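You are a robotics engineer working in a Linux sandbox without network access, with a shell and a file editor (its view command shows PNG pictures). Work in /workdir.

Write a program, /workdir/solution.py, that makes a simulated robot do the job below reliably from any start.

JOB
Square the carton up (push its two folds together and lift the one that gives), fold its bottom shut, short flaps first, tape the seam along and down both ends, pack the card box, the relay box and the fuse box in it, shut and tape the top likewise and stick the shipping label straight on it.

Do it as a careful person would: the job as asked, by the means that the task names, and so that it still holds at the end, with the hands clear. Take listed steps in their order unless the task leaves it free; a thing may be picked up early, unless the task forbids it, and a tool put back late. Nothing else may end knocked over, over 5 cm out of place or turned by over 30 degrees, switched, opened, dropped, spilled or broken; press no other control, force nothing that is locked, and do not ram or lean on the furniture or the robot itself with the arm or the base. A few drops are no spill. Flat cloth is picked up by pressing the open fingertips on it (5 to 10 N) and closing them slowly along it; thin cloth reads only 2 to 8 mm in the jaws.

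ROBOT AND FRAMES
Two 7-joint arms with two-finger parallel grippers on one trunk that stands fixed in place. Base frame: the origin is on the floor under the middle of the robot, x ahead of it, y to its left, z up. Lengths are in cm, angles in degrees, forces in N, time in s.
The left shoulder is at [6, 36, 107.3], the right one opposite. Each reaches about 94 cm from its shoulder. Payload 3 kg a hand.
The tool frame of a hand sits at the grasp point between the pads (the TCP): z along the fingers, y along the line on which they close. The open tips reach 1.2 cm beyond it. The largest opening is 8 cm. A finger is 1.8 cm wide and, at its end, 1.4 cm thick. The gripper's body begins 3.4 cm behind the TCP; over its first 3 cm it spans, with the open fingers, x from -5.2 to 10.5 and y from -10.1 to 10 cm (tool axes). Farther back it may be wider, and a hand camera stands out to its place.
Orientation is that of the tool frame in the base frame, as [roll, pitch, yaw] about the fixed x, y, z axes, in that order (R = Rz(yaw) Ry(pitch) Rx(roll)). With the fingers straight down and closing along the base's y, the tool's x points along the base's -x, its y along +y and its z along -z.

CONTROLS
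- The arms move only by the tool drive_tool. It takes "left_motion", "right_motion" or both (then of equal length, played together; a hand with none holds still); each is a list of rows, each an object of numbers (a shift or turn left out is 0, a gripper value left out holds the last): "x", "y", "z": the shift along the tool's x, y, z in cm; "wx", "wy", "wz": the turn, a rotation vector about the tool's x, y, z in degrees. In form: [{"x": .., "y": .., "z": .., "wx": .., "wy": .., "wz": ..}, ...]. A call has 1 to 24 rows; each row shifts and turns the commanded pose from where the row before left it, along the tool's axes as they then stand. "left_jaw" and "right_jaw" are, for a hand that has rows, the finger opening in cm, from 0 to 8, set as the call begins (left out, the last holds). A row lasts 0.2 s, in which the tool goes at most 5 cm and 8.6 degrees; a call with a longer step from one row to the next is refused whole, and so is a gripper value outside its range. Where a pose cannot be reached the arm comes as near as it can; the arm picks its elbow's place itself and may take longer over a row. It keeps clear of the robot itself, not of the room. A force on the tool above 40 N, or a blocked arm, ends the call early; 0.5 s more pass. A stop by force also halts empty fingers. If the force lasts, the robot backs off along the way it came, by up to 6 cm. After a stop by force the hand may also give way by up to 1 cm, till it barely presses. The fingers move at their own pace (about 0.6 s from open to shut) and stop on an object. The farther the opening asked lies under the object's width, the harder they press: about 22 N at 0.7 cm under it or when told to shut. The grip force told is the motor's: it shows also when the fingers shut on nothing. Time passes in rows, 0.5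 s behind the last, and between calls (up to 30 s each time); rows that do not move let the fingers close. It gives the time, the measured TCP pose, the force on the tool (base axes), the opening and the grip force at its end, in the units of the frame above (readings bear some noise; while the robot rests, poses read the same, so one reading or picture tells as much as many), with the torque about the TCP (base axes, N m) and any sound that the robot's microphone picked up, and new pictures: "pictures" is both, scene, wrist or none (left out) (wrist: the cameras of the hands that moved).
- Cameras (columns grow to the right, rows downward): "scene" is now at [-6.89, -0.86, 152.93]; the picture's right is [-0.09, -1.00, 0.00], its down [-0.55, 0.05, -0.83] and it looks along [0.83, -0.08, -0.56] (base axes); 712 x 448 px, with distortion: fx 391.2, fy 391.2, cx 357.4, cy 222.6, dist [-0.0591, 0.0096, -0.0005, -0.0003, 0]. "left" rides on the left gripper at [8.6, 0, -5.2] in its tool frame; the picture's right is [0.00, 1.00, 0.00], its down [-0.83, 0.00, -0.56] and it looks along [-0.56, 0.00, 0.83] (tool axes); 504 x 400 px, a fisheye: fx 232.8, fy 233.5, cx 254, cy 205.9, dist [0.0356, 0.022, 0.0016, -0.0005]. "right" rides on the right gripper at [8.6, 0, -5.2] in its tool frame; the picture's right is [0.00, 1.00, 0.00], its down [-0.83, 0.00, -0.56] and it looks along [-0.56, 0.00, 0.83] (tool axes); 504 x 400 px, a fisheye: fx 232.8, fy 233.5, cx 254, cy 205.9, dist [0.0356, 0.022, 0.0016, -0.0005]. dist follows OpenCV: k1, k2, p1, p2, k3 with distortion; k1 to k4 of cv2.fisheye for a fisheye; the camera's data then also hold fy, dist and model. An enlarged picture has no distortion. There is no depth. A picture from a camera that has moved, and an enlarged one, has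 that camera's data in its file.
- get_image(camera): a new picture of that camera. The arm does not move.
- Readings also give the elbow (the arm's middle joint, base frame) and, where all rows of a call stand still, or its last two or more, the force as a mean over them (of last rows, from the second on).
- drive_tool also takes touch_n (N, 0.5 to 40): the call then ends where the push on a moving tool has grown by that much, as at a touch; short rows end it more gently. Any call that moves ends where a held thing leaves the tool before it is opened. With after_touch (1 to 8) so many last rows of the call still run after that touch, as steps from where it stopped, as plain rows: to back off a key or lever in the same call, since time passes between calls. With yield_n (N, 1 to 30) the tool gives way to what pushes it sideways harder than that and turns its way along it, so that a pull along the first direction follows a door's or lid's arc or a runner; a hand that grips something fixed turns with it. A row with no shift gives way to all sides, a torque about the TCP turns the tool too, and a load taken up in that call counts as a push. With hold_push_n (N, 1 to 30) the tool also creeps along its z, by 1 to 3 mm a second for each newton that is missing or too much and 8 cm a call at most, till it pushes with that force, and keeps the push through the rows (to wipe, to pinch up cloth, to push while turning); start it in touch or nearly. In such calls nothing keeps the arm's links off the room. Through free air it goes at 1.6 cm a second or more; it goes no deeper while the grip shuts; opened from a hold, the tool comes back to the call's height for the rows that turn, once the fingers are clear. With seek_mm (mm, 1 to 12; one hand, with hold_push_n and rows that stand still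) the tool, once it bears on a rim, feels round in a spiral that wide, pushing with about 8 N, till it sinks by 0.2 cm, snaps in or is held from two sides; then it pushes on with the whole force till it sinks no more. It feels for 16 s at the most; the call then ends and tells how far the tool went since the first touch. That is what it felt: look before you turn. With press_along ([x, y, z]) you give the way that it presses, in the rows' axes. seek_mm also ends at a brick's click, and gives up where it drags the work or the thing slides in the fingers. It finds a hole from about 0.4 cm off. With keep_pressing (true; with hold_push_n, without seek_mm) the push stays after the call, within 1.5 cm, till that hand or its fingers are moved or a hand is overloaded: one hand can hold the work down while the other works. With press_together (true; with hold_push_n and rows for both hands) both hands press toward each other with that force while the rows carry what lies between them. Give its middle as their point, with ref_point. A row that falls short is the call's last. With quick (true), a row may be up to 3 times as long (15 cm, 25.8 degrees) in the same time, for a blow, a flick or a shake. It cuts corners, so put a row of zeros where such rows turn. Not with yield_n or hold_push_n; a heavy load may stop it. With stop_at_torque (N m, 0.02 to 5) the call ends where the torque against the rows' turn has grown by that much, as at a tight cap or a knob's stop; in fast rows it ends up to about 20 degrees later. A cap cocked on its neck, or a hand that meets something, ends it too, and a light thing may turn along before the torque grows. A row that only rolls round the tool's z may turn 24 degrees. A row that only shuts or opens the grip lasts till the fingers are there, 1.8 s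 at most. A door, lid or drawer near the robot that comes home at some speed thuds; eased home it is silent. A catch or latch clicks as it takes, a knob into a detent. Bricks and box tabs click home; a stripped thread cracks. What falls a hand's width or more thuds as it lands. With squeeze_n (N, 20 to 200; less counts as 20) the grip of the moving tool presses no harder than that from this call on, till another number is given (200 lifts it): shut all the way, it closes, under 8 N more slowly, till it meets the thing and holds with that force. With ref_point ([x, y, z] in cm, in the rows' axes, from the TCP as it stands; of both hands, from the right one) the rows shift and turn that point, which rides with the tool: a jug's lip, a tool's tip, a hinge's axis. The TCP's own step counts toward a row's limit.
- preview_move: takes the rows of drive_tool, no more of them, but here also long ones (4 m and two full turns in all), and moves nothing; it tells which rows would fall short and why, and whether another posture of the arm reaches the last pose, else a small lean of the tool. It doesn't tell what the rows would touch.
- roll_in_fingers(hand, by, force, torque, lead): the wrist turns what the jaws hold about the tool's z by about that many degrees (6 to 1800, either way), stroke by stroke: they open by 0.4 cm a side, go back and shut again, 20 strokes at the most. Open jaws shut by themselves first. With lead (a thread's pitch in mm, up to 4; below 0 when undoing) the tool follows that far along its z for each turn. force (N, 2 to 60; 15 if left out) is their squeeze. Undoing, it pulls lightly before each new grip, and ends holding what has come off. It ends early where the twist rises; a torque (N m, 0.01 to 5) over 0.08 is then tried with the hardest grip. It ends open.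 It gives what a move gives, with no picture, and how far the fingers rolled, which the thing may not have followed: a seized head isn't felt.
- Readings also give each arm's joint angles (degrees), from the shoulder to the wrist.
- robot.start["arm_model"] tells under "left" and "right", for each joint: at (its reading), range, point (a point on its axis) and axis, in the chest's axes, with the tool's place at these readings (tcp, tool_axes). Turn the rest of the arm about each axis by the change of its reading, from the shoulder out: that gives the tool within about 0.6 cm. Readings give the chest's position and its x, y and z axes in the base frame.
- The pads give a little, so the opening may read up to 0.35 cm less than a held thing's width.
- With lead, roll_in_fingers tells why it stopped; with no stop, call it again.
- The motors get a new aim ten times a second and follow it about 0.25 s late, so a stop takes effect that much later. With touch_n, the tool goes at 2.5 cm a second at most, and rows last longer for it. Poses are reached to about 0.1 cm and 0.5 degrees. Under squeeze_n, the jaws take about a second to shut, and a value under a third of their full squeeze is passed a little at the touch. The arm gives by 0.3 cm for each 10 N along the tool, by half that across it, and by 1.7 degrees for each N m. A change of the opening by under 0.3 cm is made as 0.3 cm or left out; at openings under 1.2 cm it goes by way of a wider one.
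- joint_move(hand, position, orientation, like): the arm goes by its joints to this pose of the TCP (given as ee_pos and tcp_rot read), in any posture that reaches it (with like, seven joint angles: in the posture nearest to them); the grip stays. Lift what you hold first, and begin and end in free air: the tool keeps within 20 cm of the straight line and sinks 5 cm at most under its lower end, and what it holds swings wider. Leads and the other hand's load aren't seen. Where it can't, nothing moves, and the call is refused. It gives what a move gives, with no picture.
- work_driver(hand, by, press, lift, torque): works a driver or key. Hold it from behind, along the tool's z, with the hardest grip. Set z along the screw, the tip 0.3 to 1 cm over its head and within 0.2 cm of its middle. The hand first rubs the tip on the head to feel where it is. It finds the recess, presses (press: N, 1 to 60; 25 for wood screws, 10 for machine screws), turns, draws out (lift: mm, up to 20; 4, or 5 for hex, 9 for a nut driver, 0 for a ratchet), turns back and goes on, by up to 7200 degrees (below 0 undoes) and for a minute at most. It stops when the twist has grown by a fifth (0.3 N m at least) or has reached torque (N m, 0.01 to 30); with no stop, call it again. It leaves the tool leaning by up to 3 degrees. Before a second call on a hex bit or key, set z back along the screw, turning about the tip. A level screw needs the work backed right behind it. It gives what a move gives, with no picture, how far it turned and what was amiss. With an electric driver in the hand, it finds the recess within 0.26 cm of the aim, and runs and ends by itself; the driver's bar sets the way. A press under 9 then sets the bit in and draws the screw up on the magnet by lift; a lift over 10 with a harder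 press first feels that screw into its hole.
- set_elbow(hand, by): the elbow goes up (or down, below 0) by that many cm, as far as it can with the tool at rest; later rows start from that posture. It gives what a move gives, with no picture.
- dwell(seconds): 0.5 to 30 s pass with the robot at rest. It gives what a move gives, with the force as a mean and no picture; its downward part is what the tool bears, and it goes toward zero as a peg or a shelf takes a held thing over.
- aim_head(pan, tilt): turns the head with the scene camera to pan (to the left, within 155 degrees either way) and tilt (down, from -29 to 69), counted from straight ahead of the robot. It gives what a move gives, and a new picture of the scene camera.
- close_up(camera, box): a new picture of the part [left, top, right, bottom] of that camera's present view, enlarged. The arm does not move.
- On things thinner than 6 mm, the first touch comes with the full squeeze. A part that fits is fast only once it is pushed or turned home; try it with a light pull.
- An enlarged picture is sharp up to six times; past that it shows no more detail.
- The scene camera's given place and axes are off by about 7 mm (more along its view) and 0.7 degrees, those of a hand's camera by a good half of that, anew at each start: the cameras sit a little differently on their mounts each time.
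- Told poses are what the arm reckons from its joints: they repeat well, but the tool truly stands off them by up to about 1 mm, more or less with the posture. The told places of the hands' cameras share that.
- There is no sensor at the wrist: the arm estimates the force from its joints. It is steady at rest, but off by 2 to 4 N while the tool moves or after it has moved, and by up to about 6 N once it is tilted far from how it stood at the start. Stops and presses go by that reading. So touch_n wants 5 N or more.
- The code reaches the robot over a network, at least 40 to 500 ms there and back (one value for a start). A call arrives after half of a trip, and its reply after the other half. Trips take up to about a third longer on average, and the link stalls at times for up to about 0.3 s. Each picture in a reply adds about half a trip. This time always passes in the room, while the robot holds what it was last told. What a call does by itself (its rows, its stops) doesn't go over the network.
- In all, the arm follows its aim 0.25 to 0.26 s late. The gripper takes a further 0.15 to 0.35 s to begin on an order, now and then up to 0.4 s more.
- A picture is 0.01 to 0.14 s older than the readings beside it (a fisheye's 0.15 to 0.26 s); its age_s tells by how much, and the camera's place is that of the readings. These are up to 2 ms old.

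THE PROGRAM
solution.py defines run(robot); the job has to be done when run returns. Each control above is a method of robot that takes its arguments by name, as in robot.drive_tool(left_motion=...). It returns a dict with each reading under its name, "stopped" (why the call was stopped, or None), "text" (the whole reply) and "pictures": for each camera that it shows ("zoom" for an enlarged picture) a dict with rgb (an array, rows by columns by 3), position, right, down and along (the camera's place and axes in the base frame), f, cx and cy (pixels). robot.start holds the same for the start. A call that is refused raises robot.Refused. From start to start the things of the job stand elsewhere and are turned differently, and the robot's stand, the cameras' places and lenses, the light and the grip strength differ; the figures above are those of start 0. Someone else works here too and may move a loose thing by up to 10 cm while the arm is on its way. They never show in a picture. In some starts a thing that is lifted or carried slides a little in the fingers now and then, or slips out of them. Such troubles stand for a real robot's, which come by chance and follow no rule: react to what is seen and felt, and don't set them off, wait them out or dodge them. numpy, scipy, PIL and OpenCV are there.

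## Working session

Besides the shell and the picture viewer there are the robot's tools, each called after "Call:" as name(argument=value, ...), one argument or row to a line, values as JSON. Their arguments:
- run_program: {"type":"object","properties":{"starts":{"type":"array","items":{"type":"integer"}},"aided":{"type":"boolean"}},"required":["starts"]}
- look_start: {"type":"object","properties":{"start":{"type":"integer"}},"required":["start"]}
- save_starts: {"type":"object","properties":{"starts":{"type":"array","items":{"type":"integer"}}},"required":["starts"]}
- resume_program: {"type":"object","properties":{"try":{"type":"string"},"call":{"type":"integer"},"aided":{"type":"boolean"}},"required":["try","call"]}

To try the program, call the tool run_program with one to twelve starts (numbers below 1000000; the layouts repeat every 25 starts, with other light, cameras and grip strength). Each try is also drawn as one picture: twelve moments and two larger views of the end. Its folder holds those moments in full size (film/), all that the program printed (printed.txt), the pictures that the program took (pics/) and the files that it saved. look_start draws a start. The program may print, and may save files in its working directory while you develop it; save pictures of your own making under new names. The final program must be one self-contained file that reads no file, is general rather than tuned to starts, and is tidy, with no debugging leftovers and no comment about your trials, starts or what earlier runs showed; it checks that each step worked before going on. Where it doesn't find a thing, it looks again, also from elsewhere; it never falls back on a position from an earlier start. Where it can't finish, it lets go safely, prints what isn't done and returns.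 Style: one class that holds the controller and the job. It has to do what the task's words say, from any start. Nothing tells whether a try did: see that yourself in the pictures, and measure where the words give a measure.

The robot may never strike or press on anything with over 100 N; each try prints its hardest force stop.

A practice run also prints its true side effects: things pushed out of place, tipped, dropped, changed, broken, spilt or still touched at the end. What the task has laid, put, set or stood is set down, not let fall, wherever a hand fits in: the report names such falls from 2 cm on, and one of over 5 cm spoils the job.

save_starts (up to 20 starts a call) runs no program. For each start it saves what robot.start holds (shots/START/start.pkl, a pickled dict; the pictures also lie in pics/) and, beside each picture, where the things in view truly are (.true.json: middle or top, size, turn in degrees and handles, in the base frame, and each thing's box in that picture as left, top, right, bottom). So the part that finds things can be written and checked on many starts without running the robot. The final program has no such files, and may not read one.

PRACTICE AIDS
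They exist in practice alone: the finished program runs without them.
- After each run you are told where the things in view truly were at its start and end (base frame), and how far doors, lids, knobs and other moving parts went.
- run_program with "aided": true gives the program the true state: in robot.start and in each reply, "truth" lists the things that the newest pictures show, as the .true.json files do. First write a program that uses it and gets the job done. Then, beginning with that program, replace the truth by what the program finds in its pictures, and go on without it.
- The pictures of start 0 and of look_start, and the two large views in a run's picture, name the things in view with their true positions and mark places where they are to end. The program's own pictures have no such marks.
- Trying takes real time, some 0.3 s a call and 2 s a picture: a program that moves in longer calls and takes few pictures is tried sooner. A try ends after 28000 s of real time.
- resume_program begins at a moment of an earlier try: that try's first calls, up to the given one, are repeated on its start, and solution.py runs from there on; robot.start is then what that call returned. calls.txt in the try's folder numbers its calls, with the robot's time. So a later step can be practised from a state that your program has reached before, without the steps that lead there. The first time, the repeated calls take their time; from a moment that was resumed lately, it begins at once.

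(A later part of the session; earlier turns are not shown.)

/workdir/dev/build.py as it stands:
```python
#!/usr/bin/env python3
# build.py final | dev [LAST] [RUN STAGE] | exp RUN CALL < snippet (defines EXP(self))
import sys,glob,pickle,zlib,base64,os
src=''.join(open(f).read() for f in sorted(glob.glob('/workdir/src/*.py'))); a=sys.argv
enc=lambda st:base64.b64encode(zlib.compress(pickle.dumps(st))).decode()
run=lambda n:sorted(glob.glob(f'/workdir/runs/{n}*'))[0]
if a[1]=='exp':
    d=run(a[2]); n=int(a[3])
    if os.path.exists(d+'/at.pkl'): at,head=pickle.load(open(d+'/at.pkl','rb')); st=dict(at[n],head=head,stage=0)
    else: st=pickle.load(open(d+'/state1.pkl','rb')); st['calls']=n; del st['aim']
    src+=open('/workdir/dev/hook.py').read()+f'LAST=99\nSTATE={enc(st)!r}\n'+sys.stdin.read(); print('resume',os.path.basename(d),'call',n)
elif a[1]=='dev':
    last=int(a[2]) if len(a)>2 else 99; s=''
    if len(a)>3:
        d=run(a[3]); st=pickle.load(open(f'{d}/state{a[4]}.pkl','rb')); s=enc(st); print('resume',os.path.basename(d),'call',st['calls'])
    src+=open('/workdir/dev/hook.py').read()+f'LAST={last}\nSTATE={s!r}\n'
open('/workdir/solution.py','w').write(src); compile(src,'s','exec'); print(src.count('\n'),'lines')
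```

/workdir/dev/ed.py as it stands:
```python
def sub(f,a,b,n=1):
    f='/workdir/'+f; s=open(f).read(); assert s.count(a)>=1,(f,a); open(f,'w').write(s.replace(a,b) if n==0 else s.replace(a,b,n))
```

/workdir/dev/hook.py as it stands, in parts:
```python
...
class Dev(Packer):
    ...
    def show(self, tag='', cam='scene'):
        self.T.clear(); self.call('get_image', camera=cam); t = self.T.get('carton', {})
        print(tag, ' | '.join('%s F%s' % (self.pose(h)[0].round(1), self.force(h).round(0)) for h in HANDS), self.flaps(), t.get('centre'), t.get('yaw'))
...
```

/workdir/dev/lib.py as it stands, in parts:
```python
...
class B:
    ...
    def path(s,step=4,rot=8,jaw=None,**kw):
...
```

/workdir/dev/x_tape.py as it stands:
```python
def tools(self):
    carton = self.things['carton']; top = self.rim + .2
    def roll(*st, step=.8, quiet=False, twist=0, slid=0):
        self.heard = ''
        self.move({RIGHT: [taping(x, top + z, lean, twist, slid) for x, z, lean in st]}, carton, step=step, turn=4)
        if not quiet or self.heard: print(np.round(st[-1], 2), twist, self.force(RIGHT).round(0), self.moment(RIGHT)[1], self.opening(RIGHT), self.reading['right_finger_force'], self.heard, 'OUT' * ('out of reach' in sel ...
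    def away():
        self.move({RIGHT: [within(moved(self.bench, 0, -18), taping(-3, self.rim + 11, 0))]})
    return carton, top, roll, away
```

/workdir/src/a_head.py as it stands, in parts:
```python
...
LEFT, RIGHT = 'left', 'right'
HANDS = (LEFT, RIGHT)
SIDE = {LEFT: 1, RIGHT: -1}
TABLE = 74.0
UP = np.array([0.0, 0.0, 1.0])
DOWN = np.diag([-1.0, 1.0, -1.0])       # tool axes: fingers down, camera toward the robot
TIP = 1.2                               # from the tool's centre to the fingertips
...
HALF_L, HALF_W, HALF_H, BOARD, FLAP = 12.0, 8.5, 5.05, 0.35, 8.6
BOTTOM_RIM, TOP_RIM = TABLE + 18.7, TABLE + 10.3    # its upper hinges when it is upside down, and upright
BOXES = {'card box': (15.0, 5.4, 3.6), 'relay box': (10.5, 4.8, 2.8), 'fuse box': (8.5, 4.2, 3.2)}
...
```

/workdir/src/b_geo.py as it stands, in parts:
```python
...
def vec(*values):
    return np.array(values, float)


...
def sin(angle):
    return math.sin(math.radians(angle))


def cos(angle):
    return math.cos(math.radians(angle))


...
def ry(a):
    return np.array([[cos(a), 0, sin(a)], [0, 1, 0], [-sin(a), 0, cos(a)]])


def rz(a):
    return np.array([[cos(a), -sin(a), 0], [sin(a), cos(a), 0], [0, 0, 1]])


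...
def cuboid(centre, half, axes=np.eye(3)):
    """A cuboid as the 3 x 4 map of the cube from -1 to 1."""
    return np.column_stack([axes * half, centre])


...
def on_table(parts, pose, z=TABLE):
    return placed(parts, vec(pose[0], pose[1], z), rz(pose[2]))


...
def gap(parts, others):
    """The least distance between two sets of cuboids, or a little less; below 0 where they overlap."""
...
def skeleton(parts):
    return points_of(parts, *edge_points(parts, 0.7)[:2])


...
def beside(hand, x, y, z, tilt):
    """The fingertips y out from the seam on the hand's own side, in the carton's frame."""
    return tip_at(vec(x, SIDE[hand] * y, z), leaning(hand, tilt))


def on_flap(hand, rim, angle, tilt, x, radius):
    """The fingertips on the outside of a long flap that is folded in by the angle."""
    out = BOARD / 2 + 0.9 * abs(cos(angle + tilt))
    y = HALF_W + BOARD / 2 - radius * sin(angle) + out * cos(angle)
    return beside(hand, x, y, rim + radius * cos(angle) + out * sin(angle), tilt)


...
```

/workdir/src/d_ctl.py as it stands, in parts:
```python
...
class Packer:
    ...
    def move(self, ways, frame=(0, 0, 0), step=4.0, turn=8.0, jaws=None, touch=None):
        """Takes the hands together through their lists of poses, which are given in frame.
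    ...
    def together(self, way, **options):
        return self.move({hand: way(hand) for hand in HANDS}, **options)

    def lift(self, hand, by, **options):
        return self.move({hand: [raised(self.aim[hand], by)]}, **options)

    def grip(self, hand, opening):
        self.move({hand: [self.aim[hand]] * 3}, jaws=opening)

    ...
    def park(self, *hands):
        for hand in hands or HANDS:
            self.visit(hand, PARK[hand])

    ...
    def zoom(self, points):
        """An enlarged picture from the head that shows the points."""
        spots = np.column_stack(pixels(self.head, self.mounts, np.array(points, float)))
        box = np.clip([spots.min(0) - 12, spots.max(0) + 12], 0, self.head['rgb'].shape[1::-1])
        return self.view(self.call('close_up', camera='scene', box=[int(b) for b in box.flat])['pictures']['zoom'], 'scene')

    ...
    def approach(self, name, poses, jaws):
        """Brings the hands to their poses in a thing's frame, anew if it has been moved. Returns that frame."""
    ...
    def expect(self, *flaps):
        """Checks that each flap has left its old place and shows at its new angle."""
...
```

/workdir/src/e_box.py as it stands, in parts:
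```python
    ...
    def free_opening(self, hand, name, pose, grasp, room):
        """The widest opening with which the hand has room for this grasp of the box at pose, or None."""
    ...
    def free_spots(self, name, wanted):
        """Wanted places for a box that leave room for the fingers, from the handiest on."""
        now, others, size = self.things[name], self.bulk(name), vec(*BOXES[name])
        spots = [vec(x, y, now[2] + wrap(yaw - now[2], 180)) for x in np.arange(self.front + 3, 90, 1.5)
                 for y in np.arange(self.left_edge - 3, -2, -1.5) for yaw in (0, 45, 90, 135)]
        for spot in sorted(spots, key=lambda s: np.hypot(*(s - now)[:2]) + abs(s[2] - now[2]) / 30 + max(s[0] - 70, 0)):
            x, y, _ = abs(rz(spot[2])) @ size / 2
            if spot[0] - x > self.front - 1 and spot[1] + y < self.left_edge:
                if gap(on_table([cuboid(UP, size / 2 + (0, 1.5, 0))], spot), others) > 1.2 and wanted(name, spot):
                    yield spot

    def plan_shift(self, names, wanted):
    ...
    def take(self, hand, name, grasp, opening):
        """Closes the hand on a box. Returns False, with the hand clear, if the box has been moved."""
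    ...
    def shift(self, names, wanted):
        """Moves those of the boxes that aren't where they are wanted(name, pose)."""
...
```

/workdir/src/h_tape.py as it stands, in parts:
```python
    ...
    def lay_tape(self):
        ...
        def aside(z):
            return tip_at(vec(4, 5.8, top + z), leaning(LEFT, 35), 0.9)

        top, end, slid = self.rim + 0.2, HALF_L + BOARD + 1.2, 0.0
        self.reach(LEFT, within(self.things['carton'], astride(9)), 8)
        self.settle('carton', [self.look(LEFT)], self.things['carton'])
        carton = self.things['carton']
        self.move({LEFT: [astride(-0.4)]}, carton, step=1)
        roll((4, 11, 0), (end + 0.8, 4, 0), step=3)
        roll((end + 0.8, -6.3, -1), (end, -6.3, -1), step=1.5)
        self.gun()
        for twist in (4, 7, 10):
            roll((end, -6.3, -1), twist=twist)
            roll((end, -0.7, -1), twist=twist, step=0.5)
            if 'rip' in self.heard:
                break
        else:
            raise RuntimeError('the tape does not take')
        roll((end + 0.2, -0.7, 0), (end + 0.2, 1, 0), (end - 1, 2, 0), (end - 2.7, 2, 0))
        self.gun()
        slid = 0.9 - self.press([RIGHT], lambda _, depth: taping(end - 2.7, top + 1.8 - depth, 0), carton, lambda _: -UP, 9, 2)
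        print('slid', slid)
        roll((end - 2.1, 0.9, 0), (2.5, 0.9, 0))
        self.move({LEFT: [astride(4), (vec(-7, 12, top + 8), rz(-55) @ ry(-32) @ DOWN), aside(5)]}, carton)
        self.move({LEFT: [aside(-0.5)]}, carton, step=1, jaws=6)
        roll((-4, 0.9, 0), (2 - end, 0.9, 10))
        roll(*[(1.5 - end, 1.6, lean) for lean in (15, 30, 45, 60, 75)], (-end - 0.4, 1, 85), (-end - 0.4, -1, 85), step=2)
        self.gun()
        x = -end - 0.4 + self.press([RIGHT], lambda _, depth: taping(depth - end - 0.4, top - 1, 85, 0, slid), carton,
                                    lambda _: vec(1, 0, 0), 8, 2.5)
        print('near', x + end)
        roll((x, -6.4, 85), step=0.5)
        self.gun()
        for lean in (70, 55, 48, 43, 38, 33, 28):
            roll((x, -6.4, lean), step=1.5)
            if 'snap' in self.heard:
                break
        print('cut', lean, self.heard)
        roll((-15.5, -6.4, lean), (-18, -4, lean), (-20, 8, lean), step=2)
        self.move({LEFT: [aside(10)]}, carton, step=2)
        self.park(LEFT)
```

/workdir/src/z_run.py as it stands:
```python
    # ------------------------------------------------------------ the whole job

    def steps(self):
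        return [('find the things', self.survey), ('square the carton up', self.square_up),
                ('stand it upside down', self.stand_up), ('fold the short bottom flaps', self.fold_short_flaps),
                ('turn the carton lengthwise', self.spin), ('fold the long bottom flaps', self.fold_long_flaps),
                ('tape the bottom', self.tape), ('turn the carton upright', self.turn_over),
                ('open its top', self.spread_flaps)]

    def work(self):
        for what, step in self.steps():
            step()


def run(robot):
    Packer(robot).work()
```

```bash
cd /workdir; awk '/^def run/{p=1} p' runs/032*/solution.py; cut -c1-200 runs/032*/printed.txt | tail -32; grep -n "snap" runs/03[2-9]*/printed.txt runs/04[0-3]*/printed.txt | cut -c1-220
```

```text
def run(robot):
    b=B(robot); b.v=False; gun=gunfn(16); Y=-14.1
    RL=Rx(-35)@Rz(-90)@DOWN; hp=lambda z:(V(70,-8.3,z)-RL@V(.9,0,1.15),RL)
    b.go(L,V(62,10,108)); b.jm(L,V(64,8,108),RL,like=[0,30,20,100,-30,50,-70]); b.go(L,*hp(96),jaw=6); b.go(L,*hp(92.4),step=1); print(b.F(L))
    G=lambda x,z,lean:gun([x,Y,z],-lean)
    def m(*w,**kw):
        b.snd=''; b.path(right=[G(*a) for a in w],step=1,rot=4,**kw); print(w[-1],b.F(R_),b.F(L),b.last['right_moment'],b.last['right_grip_width'],b.snd)
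    m((69,94.6,5),(69,93.6,5)); m((62,93.6,10)); m((54.5,93.6,15)); m((53.3,94,25),(52.4,93.3,40),(52.3,92,55),(52.3,91.6,60)); m((53.3,91.6,60)); m((53.3,89,60)); m((53.3,86.5,60)); print('n',robot._n)
    for lean in (52,46,40,34,28,22):
        m((53.1,86.5,lean))
        if 'snap' in b.snd: break
    m((51,86.5,lean)); m((48,88,lean)); m((46,95,lean));  m((46,100,lean)); b.go(R_,*gun([56,-36,105],0)); b.zoom([54,-14,90],12); print(gtruth(b),flaps(b))
jm left [ 64.03   7.96 108.01] [-39.5, 23.0, 64.9, 109.5, 16.1, 47.9, -78.5]
[ 3.3 -0.4  9.3]
(69, 93.6, 5) [1.8 0.3 4.3] [ 2.9 -1.1  9.3] [-0.06, 0.55, 0.38] 2.2 |
(62, 93.6, 10) [3.7 0.8 4.4] [ 3.2 -1.5  8.9] [0.24, 0.18, 0.37] 2.2 rip, rip|
(54.5, 93.6, 15) [3.3 1.6 4.4] [ 2.9 -1.3  8.4] [0.09, 0.01, 0.28] 2.2 rip, rip|
(52.3, 91.6, 60) [ 2.7  1.3 -4.4] [ 2.5 -1.2  8.9] [0.2, 0.61, 0.15] 2.2 |
(53.3, 91.6, 60) [-5.   0.3 -4.1] [ 1.8 -1.   9.4] [0.05, 1.01, 0.09] 2.2 rip|
(53.3, 89, 60) [-1.8  2.3 -3.3] [ 2.3 -1.4  8.7] [-0.01, 0.93, 0.25] 2.22 rip|
(53.3, 86.5, 60) [-1.5 -0.2 -2.8] [ 1.6 -0.8  9.2] [-0.09, 0.84, 0.22] 2.24 |
n 12
(53.1, 86.5, 52) [ 1.8  0.9 -5.5] [ 0.8 -0.8  9. ] [0.0, 0.35, 0.16] 2.24 |
(53.1, 86.5, 46) [ 1.   1.1 -4.3] [ 1.  -0.9  9.2] [0.07, 0.62, 0.05] 2.24 |
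(53.1, 86.5, 40) [-6.5  1.2  0.4] [ 1.9 -0.6  8.8] [-0.12, 0.67, -0.24] 2.24 snap|
(51, 86.5, 40) [ 2.   1.6 -4.9] [ 1.5 -0.2  9.1] [0.13, 0.17, 0.25] 2.24 |
(48, 88, 40) [ 2.1  1.3 -5.2] [ 2.6 -0.8  8.2] [0.19, 0.39, 0.29] 2.24 |
(46, 95, 40) [ 1.4  1.3 -5.6] [ 1.6 -0.5  9. ] [0.24, 0.36, -0.04] 2.24 |
(46, 100, 40) [ 1.3  1.  -4.9] [ 1.6 -0.5  9. ] [-0.05, 0.38, 0.05] 2.24 |
[([61.0, -35.9, 119.3], -98.0, 89, [[59.3, -35.8, 128.7]])] bw=92 bb=90 fb=90 lb=96 rb=92 lw=88 rw=88 ft=2 lt=0 [([66.5, -5.4, 87.6], -180.0, 90)]
runs/032_start10/printed.txt:13:(53.1, 86.5, 40) [-6.5  1.2  0.4] [ 1.9 -0.6  8.8] [-0.12, 0.67, -0.24] 2.24 snap|
runs/033_start10/printed.txt:1:0 93.5 6 0 [1.4 1.  9.1] [2.2 0.8 8.5] rip|rip||UP|snap||| 2.2
runs/033_start10/printed.txt:2:0 93.5 0 1.5 [ 0.6 -0.6 10.1] [ 2.1 -0.3  9.2] rip|rip||UP|snap||| 2.2
runs/033_start10/printed.txt:4:-60 93.0 0 0 [-0.7  0.   8.5] [3.2 0.7 5.9] rip|rip||UP|snap||| 2.2
runs/033_start10/printed.txt:5:-75 92.8 0 0 [-0.8  0.9  7. ] [2.3 0.6 4.9] rip|rip||UP|snap||| 2.2
runs/033_start10/printed.txt:6:-88 92.7 0 0 [0.2 0.7 8.2] [ 2.5 -0.8  6.8] rip|rip||UP|snap||| 2.2
runs/034_start10/printed.txt:6:rip|rip, rip|snap|
```

```bash
cd /workdir; (cat dev/x_tape.py; cat <<'E'
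def EXP(self):
    carton, top, roll, away = tools(self); end = 13.55; x = -end - .4
    roll((x, -6.4, 85), (x, -6.4, 48), step=1.5)
    for z, lean in ((-7.4, 48), (-8.4, 48), (-8.4, 40), (-8.4, 34), (-9.4, 34), (-10.4, 34), (-10.4, 28)):
        roll((x, z, lean))
        if 'snap' in self.heard: break
    roll((-15.5, -6.4, lean), (-18, -4, lean), (-20, 8, lean), step=2); away(); self.zoom(skeleton(self.carton(carton)))
E
) | python3 dev/build.py exp 062 237
```

```text
resume 062_start0 call 237
1250 lines
```

Call:
resume_program(
  try="062_start0",
  call=237,
  aided=true,
)

```text
start 0: the program ran to its end; ended at 454 s after 11 calls; force stops 0; side effects: sp carton front bottom is still touched; sp gun is still touched; picture: runs/064_start0/film.png
truly, at the start (base frame, cm): card box middle [64.8, 27.5, 75.8], turned 29.0 degrees; carton inside top [72.0, -17.6, 82.8], turned -99.0 degrees; relay box middle [69.8, 1.3, 75.4], turned -180.0 degrees; fuse box middle [68.4, 10.9, 75.6], turned 76.0 degrees; shipping label middle [84.0, 4.9, 81.5], turned -79.0 degrees; carton back bottom flap middle [64.4, -33.5, 75.2], turned to 0.0 degrees (shut 90.0, open 0.0); carton front bottom flap middle [67.1, -16.8, 74.2], turned to 0.0 degrees (shut 90.0, open 0.0); carton right bottom flap middle [64.2, -37.0, 74.5], turned to -0.0 degrees (shut 90.0, open 0.0); carton left bottom flap middle [68.1, -13.3, 74.9], turned to 0.0 degrees (shut 90.0, open 0.0); carton back wall middle [73.6, -35.0, 75.2], turned to 178.0 degrees (shut 90.0, open 0.0); carton left wall middle [77.0, -14.8, 74.9], turned to 2.0 degrees (shut 90.0, open 0.0); label feeder middle [86.5, 5.4, 77.7], turned -79.0 degrees
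truly, at the end (base frame, cm): carton middle [70.3, -11.3, 87.6], turned -177.0 degrees; card box middle [64.8, 27.5, 75.8], turned 29.0 degrees; carton inside top [70.8, -20.0, 92.1], turned -177.0 degrees; relay box middle [74.4, 21.0, 75.4], turned -180.0 degrees; fuse box middle [62.5, 14.9, 75.6], turned 0.0 degrees; shipping label middle [84.0, 4.9, 81.5], turned -79.0 degrees; carton front bottom flap middle [70.5, -15.6, 92.7], turned to 90.3 degrees (shut 90.0, open 0.0); red tape gun middle [67.8, -38.3, 117.7], turned -84.0 degrees; carton back bottom flap middle [70.9, -24.3, 92.7], turned to 90.2 degrees (shut 90.0, open 0.0); carton right bottom flap middle [62.8, -20.5, 92.3], turned to 90.0 degrees (shut 90.0, open 0.0); carton back wall middle [71.1, -28.7, 87.6], turned to 90.5 degrees (shut 90.0, open 0.0); carton right wall middle [58.5, -20.7, 87.6], turned to 89.5 degrees (shut 90.0, open 0.0); carton front top flap middle [70.3, -11.4, 78.3], turned to 1.5 degrees (shut 90.0, open 0.0); carton left top flap middle [82.9, -19.3, 78.7], turned to 0.0 degrees (shut 90.0, open 0.0); carton back top flap middle [71.1, -28.6, 78.3], turned to 0.5 degrees (shut 90.0, open 0.0); carton right top flap middle [58.5, -20.7, 78.7], turned to -0.0 degrees (shut 90.0, open 0.0)
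truly, parts that move: carton back bottom flap turns from 90 (shut) to 0 (open) degrees: 0 at the start, 0 to 90.2 on the way, 90.2 at the end; carton front bottom flap turns from 90 (shut) to 0 (open) degrees: 0 at the start, 0 to 90.3 on the way, 90.3 at the end; carton right bottom flap turns from 90 (shut) to 0 (open) degrees: -0 at the start, -0 to 90 on the way, 90 at the end; carton left bottom flap turns from 90 (shut) to 0 (open) degrees: 0 at the start, 0 to 0 on the way, 0 at the end; carton back wall turns from 90 (shut) to 0 (open) degrees: 178 at the start, 90.5 to 178 on the way, 90.5 at the end; carton left wall turns from 90 (shut) to 0 (open) degrees: 2 at the start, 2 to 2 on the way, 2 at the end; carton front top flap turns from 90 (shut) to 0 (open) degrees: 2.3 at the start, 1.5 to 2.7 on the way, 1.5 at the end; carton right wall turns from 90 (shut) to 0 (open) degrees: 89.5 at the start, 89.5 to 89.5 on the way, 89.5 at the end
[-13.95  -6.4   48.  ] 0 [ 4.  6. -4.] 0.72 2.23 21.6  
[-13.95  -7.4   48.  ] 0 [ 2.  6. -2.] 0.6 2.23 21.6  
[-13.95  -8.4   48.  ] 0 [ 2.  6. -2.] 0.73 2.23 22.2  
[-13.95  -8.4   40.  ] 0 [-8.  5.  0.] 1.01 2.23 21.8  
[-13.95  -8.4   34.  ] 0 [-9.  4.  5.] 1.05 2.23 22.3  
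[-13.95  -9.4   34.  ] 0 [-9.  5.  6.] 0.86 2.23 22.0  
[-13.95 -10.4   34.  ] 0 [-9.  5.  5.] 0.72 2.2 21.8  
[-13.95 -10.4   28.  ] 0 [-10.   5.   7.] 0.81 2.2 22.6  
[-20   8  28] 0 [ 4.  6. -2.] 0.72 2.2 22.1 heard: snap 
== 0 exp: call 248 t 454 real 27 bw=90 fb=90 bb=90 rb=90 rw=90 ft=2 lt=0 rt=-0 bt=0
```

```bash
cd /workdir; for n in 039 040 042; do echo "--- $n"; awk '/^def run/{p=1} p' runs/$n*/solution.py | cut -c1-330; cut -c1-170 runs/$n*/printed.txt | tail -22; done
```

```text
--- 039
def run(robot):
    b=B(robot); b.v=False; C=V(67.15,-14.15,0); U=V(0,0,1)
    b.path(left=[(V(66,5,106),None),(V(62,15,104),DOWN)],right=[(V(66,-36,106),None),(V(55,-45,105),DOWN)],jaw={L:8})
    RP=Rz(90)@DOWN@Ry(16)
    def box(n): return [(t['centre'],t['yaw'],t['tilt']) for t in b.last['truth'] if t['name']==n]
    def pack(n,c,yaw,w,h,dx,roll,floor):
        R=Rz(yaw)@DOWN@Ry(16); g=V(c[0],c[1],74+h-.7)
        b.go(L,g+12*U,R,jaw=8); b.go(L,g,step=2); b.grip(L,w-1); b.rel(L,[0,0,0]); f=b.F(L); b.rel(L,[0,0,22]); print(n,b.last['left_grip_width'],b.last['left_finger_force'],b.F(L)-f)
        R=Ry(-roll)@RP; t=math.radians(abs(roll)); z=floor+(h-.7)*math.cos(t)+w/2*math.sin(t)
        b.go(L,C+V(dx,0,100),R,pictures='both'); print(box(n),b.last['left_joint angles'])
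        b.go(L,C+V(dx,0,z+2),step=2,touch_n=8); print(b.F(L),b.pose(L)[0])
        for d in (.6,.2): b.go(L,C+V(dx,0,z+d),step=.5); print(d,b.F(L))
        b.grip(L,w+1,pictures='wrist'); b.rel(L,[0,0,4.5],step=1.5,pictures='both'); print(box(n),flaps(b)[-34:])
    pack('card box',(68,35),4,5.4,3.6,2.8,20,74.7)
    b.go(L,C+V(-1,0,82),RP,jaw=0); b.go(L,C+V(-1,0,77.3),step=1.5); print(b.F(L)); b.grip(L,8); b.go(L,C+V(.9,0,77.3),step=.7); print(b.F(L))
    b.go(L,C+V(0,0,77.3)); b.go(L,C+V(0,0,100),pictures='both'); print(box('card box'),flaps(b)[-34:])
    pack('relay box',(65.6,23.7),89,4.8,2.8,0,0,74.4); b.go(L,C+V(0,0,100))
    pack('fuse box',(79.4,20.5),182,4.2,3.2,0,0,77.2); b.go(L,C+V(0,0,100),pictures='both')
0.2 [ 0.6  0.6 -2.2]
   > the left wrist leant on something, up to 11 N
   > the left wrist leant on something, up to 11 N
[([72.3, -13.6, 76.5], 90.0, 0)] -1 [([66.8, -5.4, 79.2], 0.0, 90)]
[ 1.7  0.6 -0.1]
[-1.4 -1.4  1.2]
[([76.6, -13.7, 76.5], 92.0, 0)] -1 [([67.1, -5.3, 79.2], 0.0, 90)]
relay box 4.7 27.9 [-1.1 -0.7 -2.2]
[([67.1, -14.2, 99.2], 90.0, 0)] [45.3, 45.9, -13.4, 64.1, 25.2, 63.5, 116.6]
[ 0.4  0.  -1.2] [ 67.04 -14.29  78.33]
0.6 [ 1.3 -0.1 -0.2]
0.2 [-0.6 -0.4 -0.3]
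   > the left forearm leant on something, up to 6 N
   > the left forearm leant on something, up to 5 N
[([67.0, -14.2, 75.8], 90.0, 0)] -1 [([67.1, -5.3, 79.2], 0.0, 90)]
   > left hand out of reach, approached as far as the arm can: row 5 (row 5: joint 7 at its end (1 is at the shoulder); short by 1.8 cm and 4.0 degrees)
fuse box 3.16 0.1 [ -5.5   0.5 -35.2]
[([78.7, 22.1, 75.6], -5.0, 0)] [71.3, 68.6, -75.1, 60.5, 79.7, 84.7, 103.1]
[0.6 1.1 0.6] [ 67.22 -14.22  81.68]
0.6 [ 0.8 -0.5  0. ]
0.2 [0.6 0.8 1.9]
[([78.7, 22.1, 75.6], -5.0, 0)] -1 [([67.1, -5.3, 79.2], 0.0, 90)]
--- 040
def run(robot):
    b=B(robot); b.v=False; C=V(67.3,-14.0,0); U=V(0,0,1)
    RR={L:Rz(-90)@DOWN,R_:Rz(90)@DOWN}; sg={L:-1,R_:1}
    b.go(L,V(60,5,108)); b.jm(L,V(52,0,108),RR[L],like=[0,10,0,115,0,55,-60])
    def fk(h,out,z): return C+V(sg[h]*(12.2+out),0,83.9+z+1.15),RR[h]
    def f(*w,**kw):
        b.path(left=[fk(L,*a) for a in w],right=[fk(R_,*a) for a in w],pictures='scene',**kw); print(w[-1],b.F(L),b.F(R_),b.pose(R_)[0]-b.cmd[R_][0],flaps(b)[-70:])
    b.go(R_,V(74,-28,104),RR[R_]); f((2.2,12),jaw={L:0,R_:0}); f((2.2,6.3),step=1.5); f((2.2,6.3),jaw={L:8,R_:8}); f((2,3.5),(2,-2.5),step=1); f((2,9),step=2)
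    def P(h,y,z,t,dx=0):
        s=1 if h==L else -1; R=Rx(-s*t)@Rz(-s*90)@DOWN
        return V(C[0]+dx,C[1]+s*y,z)-R@V(0,0,1.15),R
    def arc(h,th,r,t,dx=0):
        a=math.radians(th); k=.9*abs(math.cos(math.radians(th+t)))+.2
        return P(h,8.65-r*math.sin(a)+k*math.cos(a),84.3+r*math.cos(a)+k*math.sin(a),t,dx)
    b.path(left=[(V(50,0,102),None),P(L,22,98,40,-5),P(L,18,88,60,-5)],jaw={L:6})
    b.path(right=[(V(76,-16,98),None),P(R_,1.5,92,15)]); b.go(R_,*P(R_,1.5,83.3,15),step=1,pictures='both'); print(b.F(R_),flaps(b)[-70:])
    for ths in (((-55,7),(-40,7),(-20,7)),((0,6.7),),((15,6.3),),((30,6),),((45,5.5),(60,5)),((75,5),)):
        b.path(left=[arc(L,th,r,60 if th<40 else 55,-5) for th,r in ths],step=1,pictures='scene'); print(ths[-1],b.F(L),b.F(R_),b.pose(L)[0]-b.cmd[L][0],flaps(b)[-70:])
    b.path(right=[P(R_,2.5,90,15),P(R_,6,98,20),P(R_,22,98,35),P(R_,18,88,50)],step=2,pictures='scene',jaw={R_:8}); print(b.F(L),flaps(b)[-70:])
    b.go(L,*arc(L,90,5,50,-5),step=1,pictures='scene'); print(b.F(L),flaps(b)[-70:])
    for ths in (((-55,7),(-40,7),(-20,7),(0,6.7),(15,6.3)),((30,6),(45,5.5),(60,5)),((75,5),(90,5))):
        b.path(right=[arc(R_,th,r,50,2) for th,r in ths],step=1,pictures='scene'); print(ths[-1],b.F(L),b.F(R_),b.pose(R_)[0]-b.cmd[R_][0],flaps(b)[-70:])
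    b.path(left=[arc(L,t,5,50,-5) for t in (70,50,30)],right=[arc(R_,t,5,50,2) for t in (70,50,30)],step=1.5,pictures='scene'); print(flaps(b)[-70:])
jm left [ 52.02  -0.01 108.  ] [19.5, 6.2, 19.3, 109.8, -2.4, 64.3, -50.3]
(2.2, 12) [ 0.1  0.3 -0.5] [ 0.1 -0.3  0.1] [-0.03  0.06 -0.04]  lw=88 rw=88 bt=-46 ft=-46 lt=-1 rt=-1 [([67.1, -5.3, 79.2], 0.0, 90)]
(2.2, 6.3) [ 1.3  0.3 -0.1] [ 1.1  0.7 -0.1] [-0.01  0.   -0.01]  lw=88 rw=88 bt=-46 ft=-46 lt=-1 rt=-1 [([67.1, -5.3, 79.2], 0.0, 90)]
(2.2, 6.3) [-3.   1.2 -1.8] [ 5.4 -0.1 -2.1] [ 0.1  -0.02 -0.07]  lw=88 rw=88 bt=-46 ft=-46 lt=32 rt=22 [([66.2, -5.3, 79.3], 0.0, 90)]
(2, -2.5) [-0.6  0.7  5.7] [-2.3 -0.6 24.8] [-0.02  0.06  1.48] rb=90 lw=88 rw=88 ft=-46 lt=126 rt=134 [([66.2, -5.3, 79.2], 0.0, 90)]
(2, 9) [ 2.3 -0.1 -0.7] [ 1.5  0.4 -0.7] [-0.06  0.08 -0.04]  lw=88 rw=88 bt=-46 ft=-46 lt=65 rt=70 [([66.2, -5.3, 79.2], 0.0, 90)]
[1.5 0.7 6. ]  rb=90 rw=88 bt=-54 ft=-46 lt=96 rt=97 [([66.2, -5.3, 79.2], 0.0, 90)]
(-20, 7) [2.5 2.5 0.3] [2.2 1.1 5. ] [-0.08  0.16  0.13]  rb=90 rw=88 bt=-54 ft=-21 lt=96 rt=97 [([66.2, -5.3, 79.2], 0.0, 90)]
(0, 6.7) [ 1.8  3.9 -0.7] [2.1 1.4 5.1] [-0.06  0.17  0.17] 2 rb=90 rw=88 bt=-54 ft=-1 lt=96 rt=97 [([66.2, -5.3, 79.2], 0.0, 90)]
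(15, 6.3) [3.  4.6 0.5] [1.2 1.  5.9] [-0.1   0.18  0.18] 2 rb=90 rw=88 bt=-54 ft=14 lt=96 rt=97 [([66.2, -5.3, 79.2], 0.0, 90)]
(30, 6) [2.1 3.7 3.3] [1.5 1.5 5.6] [-0.03  0.19  0.2 ] 2 rb=90 rw=88 bt=-54 ft=28 lt=96 rt=97 [([66.2, -5.3, 79.2], 0.0, 90)]
(60, 5) [ 2.1 -1.1  8.6] [2.5 1.4 4.8] [-0.04  0.02  0.51] 2 rb=90 rw=88 bt=-54 ft=55 lt=96 rt=97 [([66.2, -5.3, 79.2], 0.0, 90)]
(75, 5) [ 2.7 -0.6 10.4] [2.3 1.3 4.7] [-0.04  0.06  0.46] 0 lw=88 rw=88 bt=-54 ft=69 lt=96 rt=97 [([66.2, -5.3, 79.2], 0.0, 90)]
[ 1.7 -1.1  6.3] 2 rb=90 lw=88 bt=-46 ft=70 lt=89 rt=88 [([66.2, -5.3, 79.2], 0.0, 90)]
[ 2.3 -0.3  7.8] 2 rb=90 lw=88 bt=-46 ft=84 lt=90 rt=89 [([66.2, -5.3, 79.2], 0.0, 90)]
(15, 6.3) [ 3.1 -1.2  7.5] [ 1.8 -0.6  0.6] [-0.04 -0.03  0.02] 92 lw=88 rw=88 bt=15 ft=85 lt=90 rt=89 [([66.2, -5.3, 79.2], 0.0, 90)]
(60, 5) [ 3.3 -0.9  7.2] [2.9 1.1 8.3] [0.03 0.21 0.34] 92 lw=88 rw=88 bt=57 ft=85 lt=90 rt=89 [([66.2, -5.3, 79.2], 0.0, 90)]
(90, 5) [ 3.5 -1.   7. ] [0.1 0.4 7.5] [0.01 0.07 0.28] 92 lw=88 rw=88 bt=85 ft=85 lt=90 rt=90 [([66.2, -5.3, 79.2], 0.0, 90)]
92 lw=88 rw=88 bt=40 ft=47 lt=89 rt=89 [([66.2, -5.3, 79.2], 0.0, 90)]
--- 042
def run(robot):
    b=B(robot); b.v=False
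    def lab(s): print(s,[(t['centre'],t['yaw'],t['tilt'],t['foot_top_z']) for t in b.last.get('truth',[]) if t['name']=='shipping label'],b.F(L),b.last['left_grip_width'],b.last['left_finger_force'],heard(b))
    R=pinch(-60,30,-1); g=V(81.3,14.6,81.6); a=V(.5,-.866,0)
    b.go(L,V(55,20,102)); b.jm(L,g-6*a+V(0,0,10),R,like=[-19,36,28,104,79,34,-36]); b.go(L,g-5*a,jaw=3,step=2,pictures='both'); lab('pre')
    b.go(L,g,step=1,pictures='both'); lab('in')
    b.grip(L,0); b.rel(L,[0,0,0],pictures='both'); lab('shut'); b.zoom(g+V(4,-3,0),12)
    b.rel(L,[0,0,8],step=1,pictures='both'); lab('up'); b.zoom(g+V(4,-3,6),12)
    b.go(L,V(72,10,92),pinch(-60,5,-1),pictures='both'); lab('level'); b.zoom(V(76,7,92),12); print(robot._n)
    b.go(L,V(81.3,14.6,84),pinch(-60,20,-1),step=2,pictures='both'); lab('back')
    b.grip(L,2,pictures='both'); lab('open'); b.zoom(g+V(4,-3,0),12)
    b.rel(L,-4*a,step=.7,pictures='both'); lab('out'); b.zoom(g+V(4,-3,0),12)
jm left [78.33 19.74 91.62] [-19.7, 42.0, 32.8, 98.3, 72.6, 29.7, -32.1]
pre [([86.8, 11.2, 81.5], -91.0, 0, [81.4, 81.6])] [2.3 3.2 3. ] 3.0 0.0 
STOP stopped in row 5 (left hand): the force on the tool passed its limit at 40 N (the readings are from after the stop); the commanded pose is now the measured one
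in [([86.8, 11.2, 81.5], -91.0, 0, [81.4, 81.6])] [ 3.2 -0.1  1. ] 3.0 0.0 
shut [([86.8, 11.2, 81.8], -91.0, 0, [81.5, 82.1])] [-1.6  2.5  9.9] 0.4 30.3 
up [([85.9, 12.1, 85.6], -100.0, 42, [81.5, 89.7])] [ 2.9 -0.6 -1.2] 0.02 29.5 
level [([77.3, 6.0, 90.0], -94.0, 23, [87.8, 92.2])] [4.4 0.1 1.8] 0.02 30.1 
13
back [([86.7, 10.6, 83.1], -93.0, 15, [81.5, 84.7])] [-4.  -0.4 16.9] 0.02 29.7 
open [([86.7, 10.9, 82.6], -92.0, 8, [81.5, 83.7])] [ 2.1 -0.1  1. ] 2.02 0.1 
out [([85.5, 12.9, 81.4], -93.0, 0, [81.2, 81.6])] [ 3.9 -1.3  1.3] 2.02 0.1 
```

```bash
cd /workdir; python3 - <<'E'
import sys; sys.path.insert(0,'dev')
from ed import sub
s=open('src/h_tape.py').read()
a=s.index("        self.gun()\n        for lean in (70, 55")
b=s.index("        self.move({LEFT: [aside(10)]}")
s=s[:a]+"""        roll((-end - 1, -6.4, 85), (-end - 3, -6.4, 55), (-end - 10, -5, 55), step=1.5)
        if 'snap' not in self.heard:
            raise RuntimeError('the tape has not parted')
        roll((-end - 8, 8, 35), step=3)
"""+s[b:]
s=s.replace("        self.gun()\n","").replace("        print('slid', slid)\n","").replace("        print('near', x + end)\n","")
open('src/h_tape.py','w').write(s)
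sub('src/e_box.py',"""                if gap(on_table([cuboid(UP, size / 2 + (0, 1.5, 0))], spot), others) > 1.2 and wanted(name, spot):
                    yield spot
""","""                free = gap(on_table([cuboid(UP, size / 2 + (0, 1.5, 0))], spot), others) > 1.2
                if free and all(wanted(name, spot + (error, error, 0)) for error in (-0.5, 0.5)):
                    yield spot
""")
open('src/i_pack.py','a').write('''
    def packing_grasp(self, name, pose):
        """The grasp and the opening with which the right hand can take a box at this pose to the carton, or None."""
        for flip in (0, 180):
            grasp = vec(0, 0, TABLE + BOXES[name][2] - 0.7), rz(flip) @ DOWN @ ry(16)
            opening = self.free_opening(RIGHT, name, pose, grasp, 0.5)
            if opening:
                return grasp, opening
        return None

    def pack(self, name, x, roll, floor):
        """Sets a box crosswise on the floor height. The hand fills the carton's length, so it rolls to reach x."""
        def inside(up):
            z = floor + (height - 0.7) * cos(roll) + width / 2 * sin(roll) + up
            return vec(x, 0, z), ry(roll) @ rz(90) @ DOWN @ ry(16)

        _, width, height = BOXES[name]
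        for _ in range(4):
            self.shift([name], self.packing_grasp)
            self.park(LEFT)
            if self.take(RIGHT, name, *self.packing_grasp(name, self.things[name])):
                break
        carton = self.things['carton']
        self.lift(RIGHT, 24, step=2.5)
        self.move({RIGHT: [inside(24)]}, carton, step=2.5, turn=6)
        self.move({RIGHT: [inside(1.5)]}, carton, step=1.5, touch=8)
        self.move({RIGHT: [inside(0.2)]}, carton, step=0.5, touch=8)
        self.grip(RIGHT, width + 1)
        del self.things[name]
        self.move({RIGHT: [inside(5)]}, carton, step=1.5)

    def pack_boxes(self):
        """Packs the card box and pushes it to the near end, then stacks the other two in the middle."""
        def pushing(x, z):
            return vec(x, 0, TABLE + z), ry(6) @ rz(90) @ DOWN @ ry(16)

        self.pack('card box', -2.8, 20, TABLE + 0.7)
        self.move({RIGHT: [pushing(0.2, 9), pushing(0.2, 3.3)]}, self.things['carton'], step=1.5, jaws=0)
        self.grip(RIGHT, 8)
        self.move({RIGHT: [pushing(-1.1, 3.3), pushing(-0.6, 3.3)]}, self.things['carton'], step=0.7)
        self.lift(RIGHT, 24)
        self.pack('relay box', -0.8, 8, TABLE + 0.4)
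        self.lift(RIGHT, 20)
        self.pack('fuse box', -1.1, 8, TABLE + 3.2)
        self.lift(RIGHT, 20)
        self.show('', RIGHT)
        self.expect(-45, 0, -45, 0)

    # ------------------------------------------------------------ closing

    def fold_top_short_flaps(self):
        """Folds both short flaps in by opening the jaws, and on down as far as the boxes allow."""
        def fork(hand, up):
            return vec(-SIDE[hand] * (HALF_L + 2.3), 0, TOP_RIM - BOARD + up + TIP), rz(-SIDE[hand] * 90) @ DOWN

        carton = self.approach('carton', {hand: fork(hand, 14) for hand in HANDS}, 0)
        self.together(lambda hand: [fork(hand, 6.3)], frame=carton, step=1.5)
        for jaws in (2, 3.5, 5, 6.5, 8):
            self.together(lambda hand: [fork(hand, 6.3)], frame=carton, jaws=jaws)
        self.together(lambda hand: [fork(hand, -2)], frame=carton, step=1)
        self.together(lambda hand: [fork(hand, 14)], frame=carton, step=1.5)
        self.expect(-45, 65, -45, 65)

    def fold_top_long_flaps(self):
        """The right hand holds the short flaps flat till the left long flap lies on them, then folds the other."""
        def pushing(hand, angles):
            tilt, x = (np.interp(angles[0], (30, 90), (60, 50)), -5) if hand == LEFT else (50, 2)
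            return [on_flap(hand, TOP_RIM, angle, tilt, x, np.interp(angle, (-20, 60), (7, 5))) for angle in angles]

        def at(hand, *stations):
            return [beside(hand, -5 if hand == LEFT else 0, y, TOP_RIM + z, tilt) for y, z, tilt in stations]

        carton = self.approach('carton', {RIGHT: at(RIGHT, (1.5, 14, 15))[0], LEFT: at(LEFT, (24, 14, 40))[0]}, 8)
        self.move({RIGHT: at(RIGHT, (1.5, -1, 15))}, carton, step=1)
        self.move({LEFT: at(LEFT, (18, 3.7, 60))}, carton, step=2, jaws=6)
        self.move({LEFT: pushing(LEFT, range(-55, 36, 15))}, carton, step=1)
        self.move({LEFT: pushing(LEFT, range(60, 76, 15))}, carton, step=1)
        self.move({RIGHT: at(RIGHT, (2.5, 5.7, 15), (6, 13.7, 20), (22, 13.7, 35), (18, 3.7, 50))}, carton, step=2)
        self.move({LEFT: pushing(LEFT, [96])}, carton, step=1)
        self.move({RIGHT: pushing(RIGHT, range(-54, 97, 15))}, carton, step=1)
        self.together(lambda hand: pushing(hand, range(81, 5, -15)), frame=carton, step=1.5)
        self.expect(45, 90, 45, 90)

''')
sub('src/z_run.py',"""('open its top', self.spread_flaps)]""","""('open its top', self.spread_flaps), ('pack the boxes', self.pack_boxes),
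                ('fold the short top flaps', self.fold_top_short_flaps),
                ('fold the long top flaps', self.fold_top_long_flaps), ('tape the top', self.tape)]""")
E
python3 dev/build.py dev 13 062 7
```

```text
resume 062_start0 call 258
1312 lines
```

Call:
resume_program(
  try="062_start0",
  call=258,
  aided=true,
)

```text
start 0: the program ran to its end; ended at 731 s after 123 calls; force stops 0; side effects: none; picture: runs/065_start0/film.png
truly, at the start (base frame, cm): card box middle [64.8, 27.5, 75.8], turned 29.0 degrees; carton inside top [72.0, -17.6, 82.8], turned -99.0 degrees; relay box middle [69.8, 1.3, 75.4], turned -180.0 degrees; fuse box middle [68.4, 10.9, 75.6], turned 76.0 degrees; shipping label middle [84.0, 4.9, 81.5], turned -79.0 degrees; carton back bottom flap middle [64.4, -33.5, 75.2], turned to 0.0 degrees (shut 90.0, open 0.0); carton front bottom flap middle [67.1, -16.8, 74.2], turned to 0.0 degrees (shut 90.0, open 0.0); carton right bottom flap middle [64.2, -37.0, 74.5], turned to -0.0 degrees (shut 90.0, open 0.0); carton left bottom flap middle [68.1, -13.3, 74.9], turned to 0.0 degrees (shut 90.0, open 0.0); carton back wall middle [73.6, -35.0, 75.2], turned to 178.0 degrees (shut 90.0, open 0.0); carton left wall middle [77.0, -14.8, 74.9], turned to 2.0 degrees (shut 90.0, open 0.0); label feeder middle [86.5, 5.4, 77.7], turned -79.0 degrees
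truly, at the end (base frame, cm): carton middle [68.3, -11.4, 79.2], turned -7.0 degrees; card box middle [58.0, -18.8, 76.5], turned -97.0 degrees; relay box middle [66.0, -20.0, 75.8], turned 83.0 degrees; fuse box middle [65.8, -20.1, 78.8], turned -98.0 degrees; shipping label middle [84.0, 4.9, 81.5], turned -79.0 degrees; carton left top flap middle [55.1, -18.5, 88.2], turned to -0.0 degrees (shut 90.0, open 0.0); carton left wall middle [55.1, -18.5, 79.2], turned to 89.6 degrees (shut 90.0, open 0.0); carton front top flap middle [68.7, -8.4, 87.3], turned to -45.5 degrees (shut 90.0, open 0.0); carton back top flap middle [65.7, -31.7, 87.3], turned to -45.3 degrees (shut 90.0, open 0.0); carton left bottom flap middle [59.4, -19.0, 74.6], turned to 89.9 degrees (shut 90.0, open 0.0); carton back wall middle [66.1, -28.6, 79.2], turned to 90.4 degrees (shut 90.0, open 0.0); carton right top flap middle [79.3, -21.6, 88.2], turned to -0.0 degrees (shut 90.0, open 0.0); carton front bottom flap middle [67.7, -15.7, 74.2], turned to 90.2 degrees (shut 90.0, open 0.0); carton back bottom flap middle [66.7, -24.4, 74.2], turned to 90.1 degrees (shut 90.0, open 0.0); carton right bottom flap middle [75.0, -21.1, 74.6], turned to 89.9 degrees (shut 90.0, open 0.0); carton right wall middle [79.3, -21.6, 79.2], turned to 89.6 degrees (shut 90.0, open 0.0)
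truly, parts that move: carton back bottom flap turns from 90 (shut) to 0 (open) degrees: 0 at the start, 0 to 90.2 on the way, 90.1 at the end; carton front bottom flap turns from 90 (shut) to 0 (open) degrees: 0 at the start, 0 to 90.3 on the way, 90.2 at the end; carton right bottom flap turns from 90 (shut) to 0 (open) degrees: -0 at the start, -0 to 90 on the way, 89.9 at the end; carton left bottom flap turns from 90 (shut) to 0 (open) degrees: 0 at the start, 0 to 90 on the way, 89.9 at the end; carton back wall turns from 90 (shut) to 0 (open) degrees: 178 at the start, 90.4 to 178 on the way, 90.4 at the end; carton left wall turns from 90 (shut) to 0 (open) degrees: 2 at the start, 2 to 89.6 on the way, 89.6 at the end; carton front top flap turns from 90 (shut) to 0 (open) degrees: 2.3 at the start, -91 to 2.7 on the way, -45.5 at the end; carton right wall turns from 90 (shut) to 0 (open) degrees: 89.5 at the start, 89.5 to 89.6 on the way, 89.6 at the end
   fit carton l+r [ 67.2 -20.1  -5.7  89.3  90.   90.   90.   90. ] 0.73 err [-0.2 -0.2 -1.7]
   fit carton s [ 67.4 -20.2  -7.6  90.9   2.    2.1   6.4   0. ] 0.88 err [-0.2 -0.1 -0.6]
== 7 turn the carton upright: call 281 t 525 real 47 bw=90 fb=90 rb=90 bb=90 lb=90 lw=90 rw=90 ft=0 lt=0 rt=-0 bt=1
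   fit carton l+r [ 67.5 -20.1  -7.6  90.1  -0.4   2.1  -0.5   1.4] 1.00 err [-0.   0.  -0.6]
   fit carton s [ 67.1 -20.   -7.7  90.3 -44.7   1.5 -44.3   0. ] 0.90 err [-0.1 -0.   0.3]
   flap False 27 0.00
   flap False 20 0.06
   flap True 170 0.88
   flap True 249 0.88
== 8 open its top: call 297 t 550 real 18 bw=90 fb=90 rb=90 bb=90 lb=90 lw=90 rw=90 ft=-46 lt=-0 rt=-0 bt=-45
   fit card box l [64.8 27.5 29.1] 0.85 err [0.  0.  0.1]
   fit card box l [68.5  7.5 -0.3] 0.78 err [-0.   0.  -0.3]
   fit card box r [68.5  7.6 -0.8] 0.76 err [-0.   0.1 -0.8]
   fit relay box l [74.4 21.  -0.1] 1.00 err [-0.  -0.  -0.1]
  #339 carry:841<shift:855 stopped in row 2 (left hand): the force on the tool changed by as much as was asked; the commanded pose now li
   fit relay box l [69.9  7.4 -0.3] 1.00 err [-0.1  0.  -0.3]
   fit relay box r [69.9  7.5 -0.2] 1.00 err [-0.1  0.1 -0.2]
   fit fuse box r [62.3 14.9 -0.1] 1.00 err [-0.2  0.  -0.1]
 [ 42.  52. 110.] F[ 1. -1. -1.] | [ 66.1 -20.  105. ] F[ 1. -0. -2.] bw=90 bb=90 fb=90 lb=90 rb=90 lw=90 rw=90 lt=-0 bt=-45 ft=-46 rt=-0 [68.3, -11.4, 79.2] -7.0
   fit carton s [ 67.  -20.   -7.7  90.4 -44.7   1.5 -44.3   0. ] 0.90 err [-0.2 -0.  -0.7]
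== 9 pack the boxes: call 377 t 725 real 143 bw=90 bb=90 fb=90 lb=90 rb=90 lw=90 rw=90 lt=-0 bt=-45 ft=-46 rt=-0
REFUSED joint_move it found no way there; nothing moved
FAILED fold the short top flaps Refused('it found no way there; nothing moved') [('call', 1249), ('call', 523), ('call', 67), ('_answer', 53)]
bw=90 bb=90 fb=90 lb=90 rb=90 lw=90 rw=90 lt=-0 bt=-45 ft=-46 rt=-0
```

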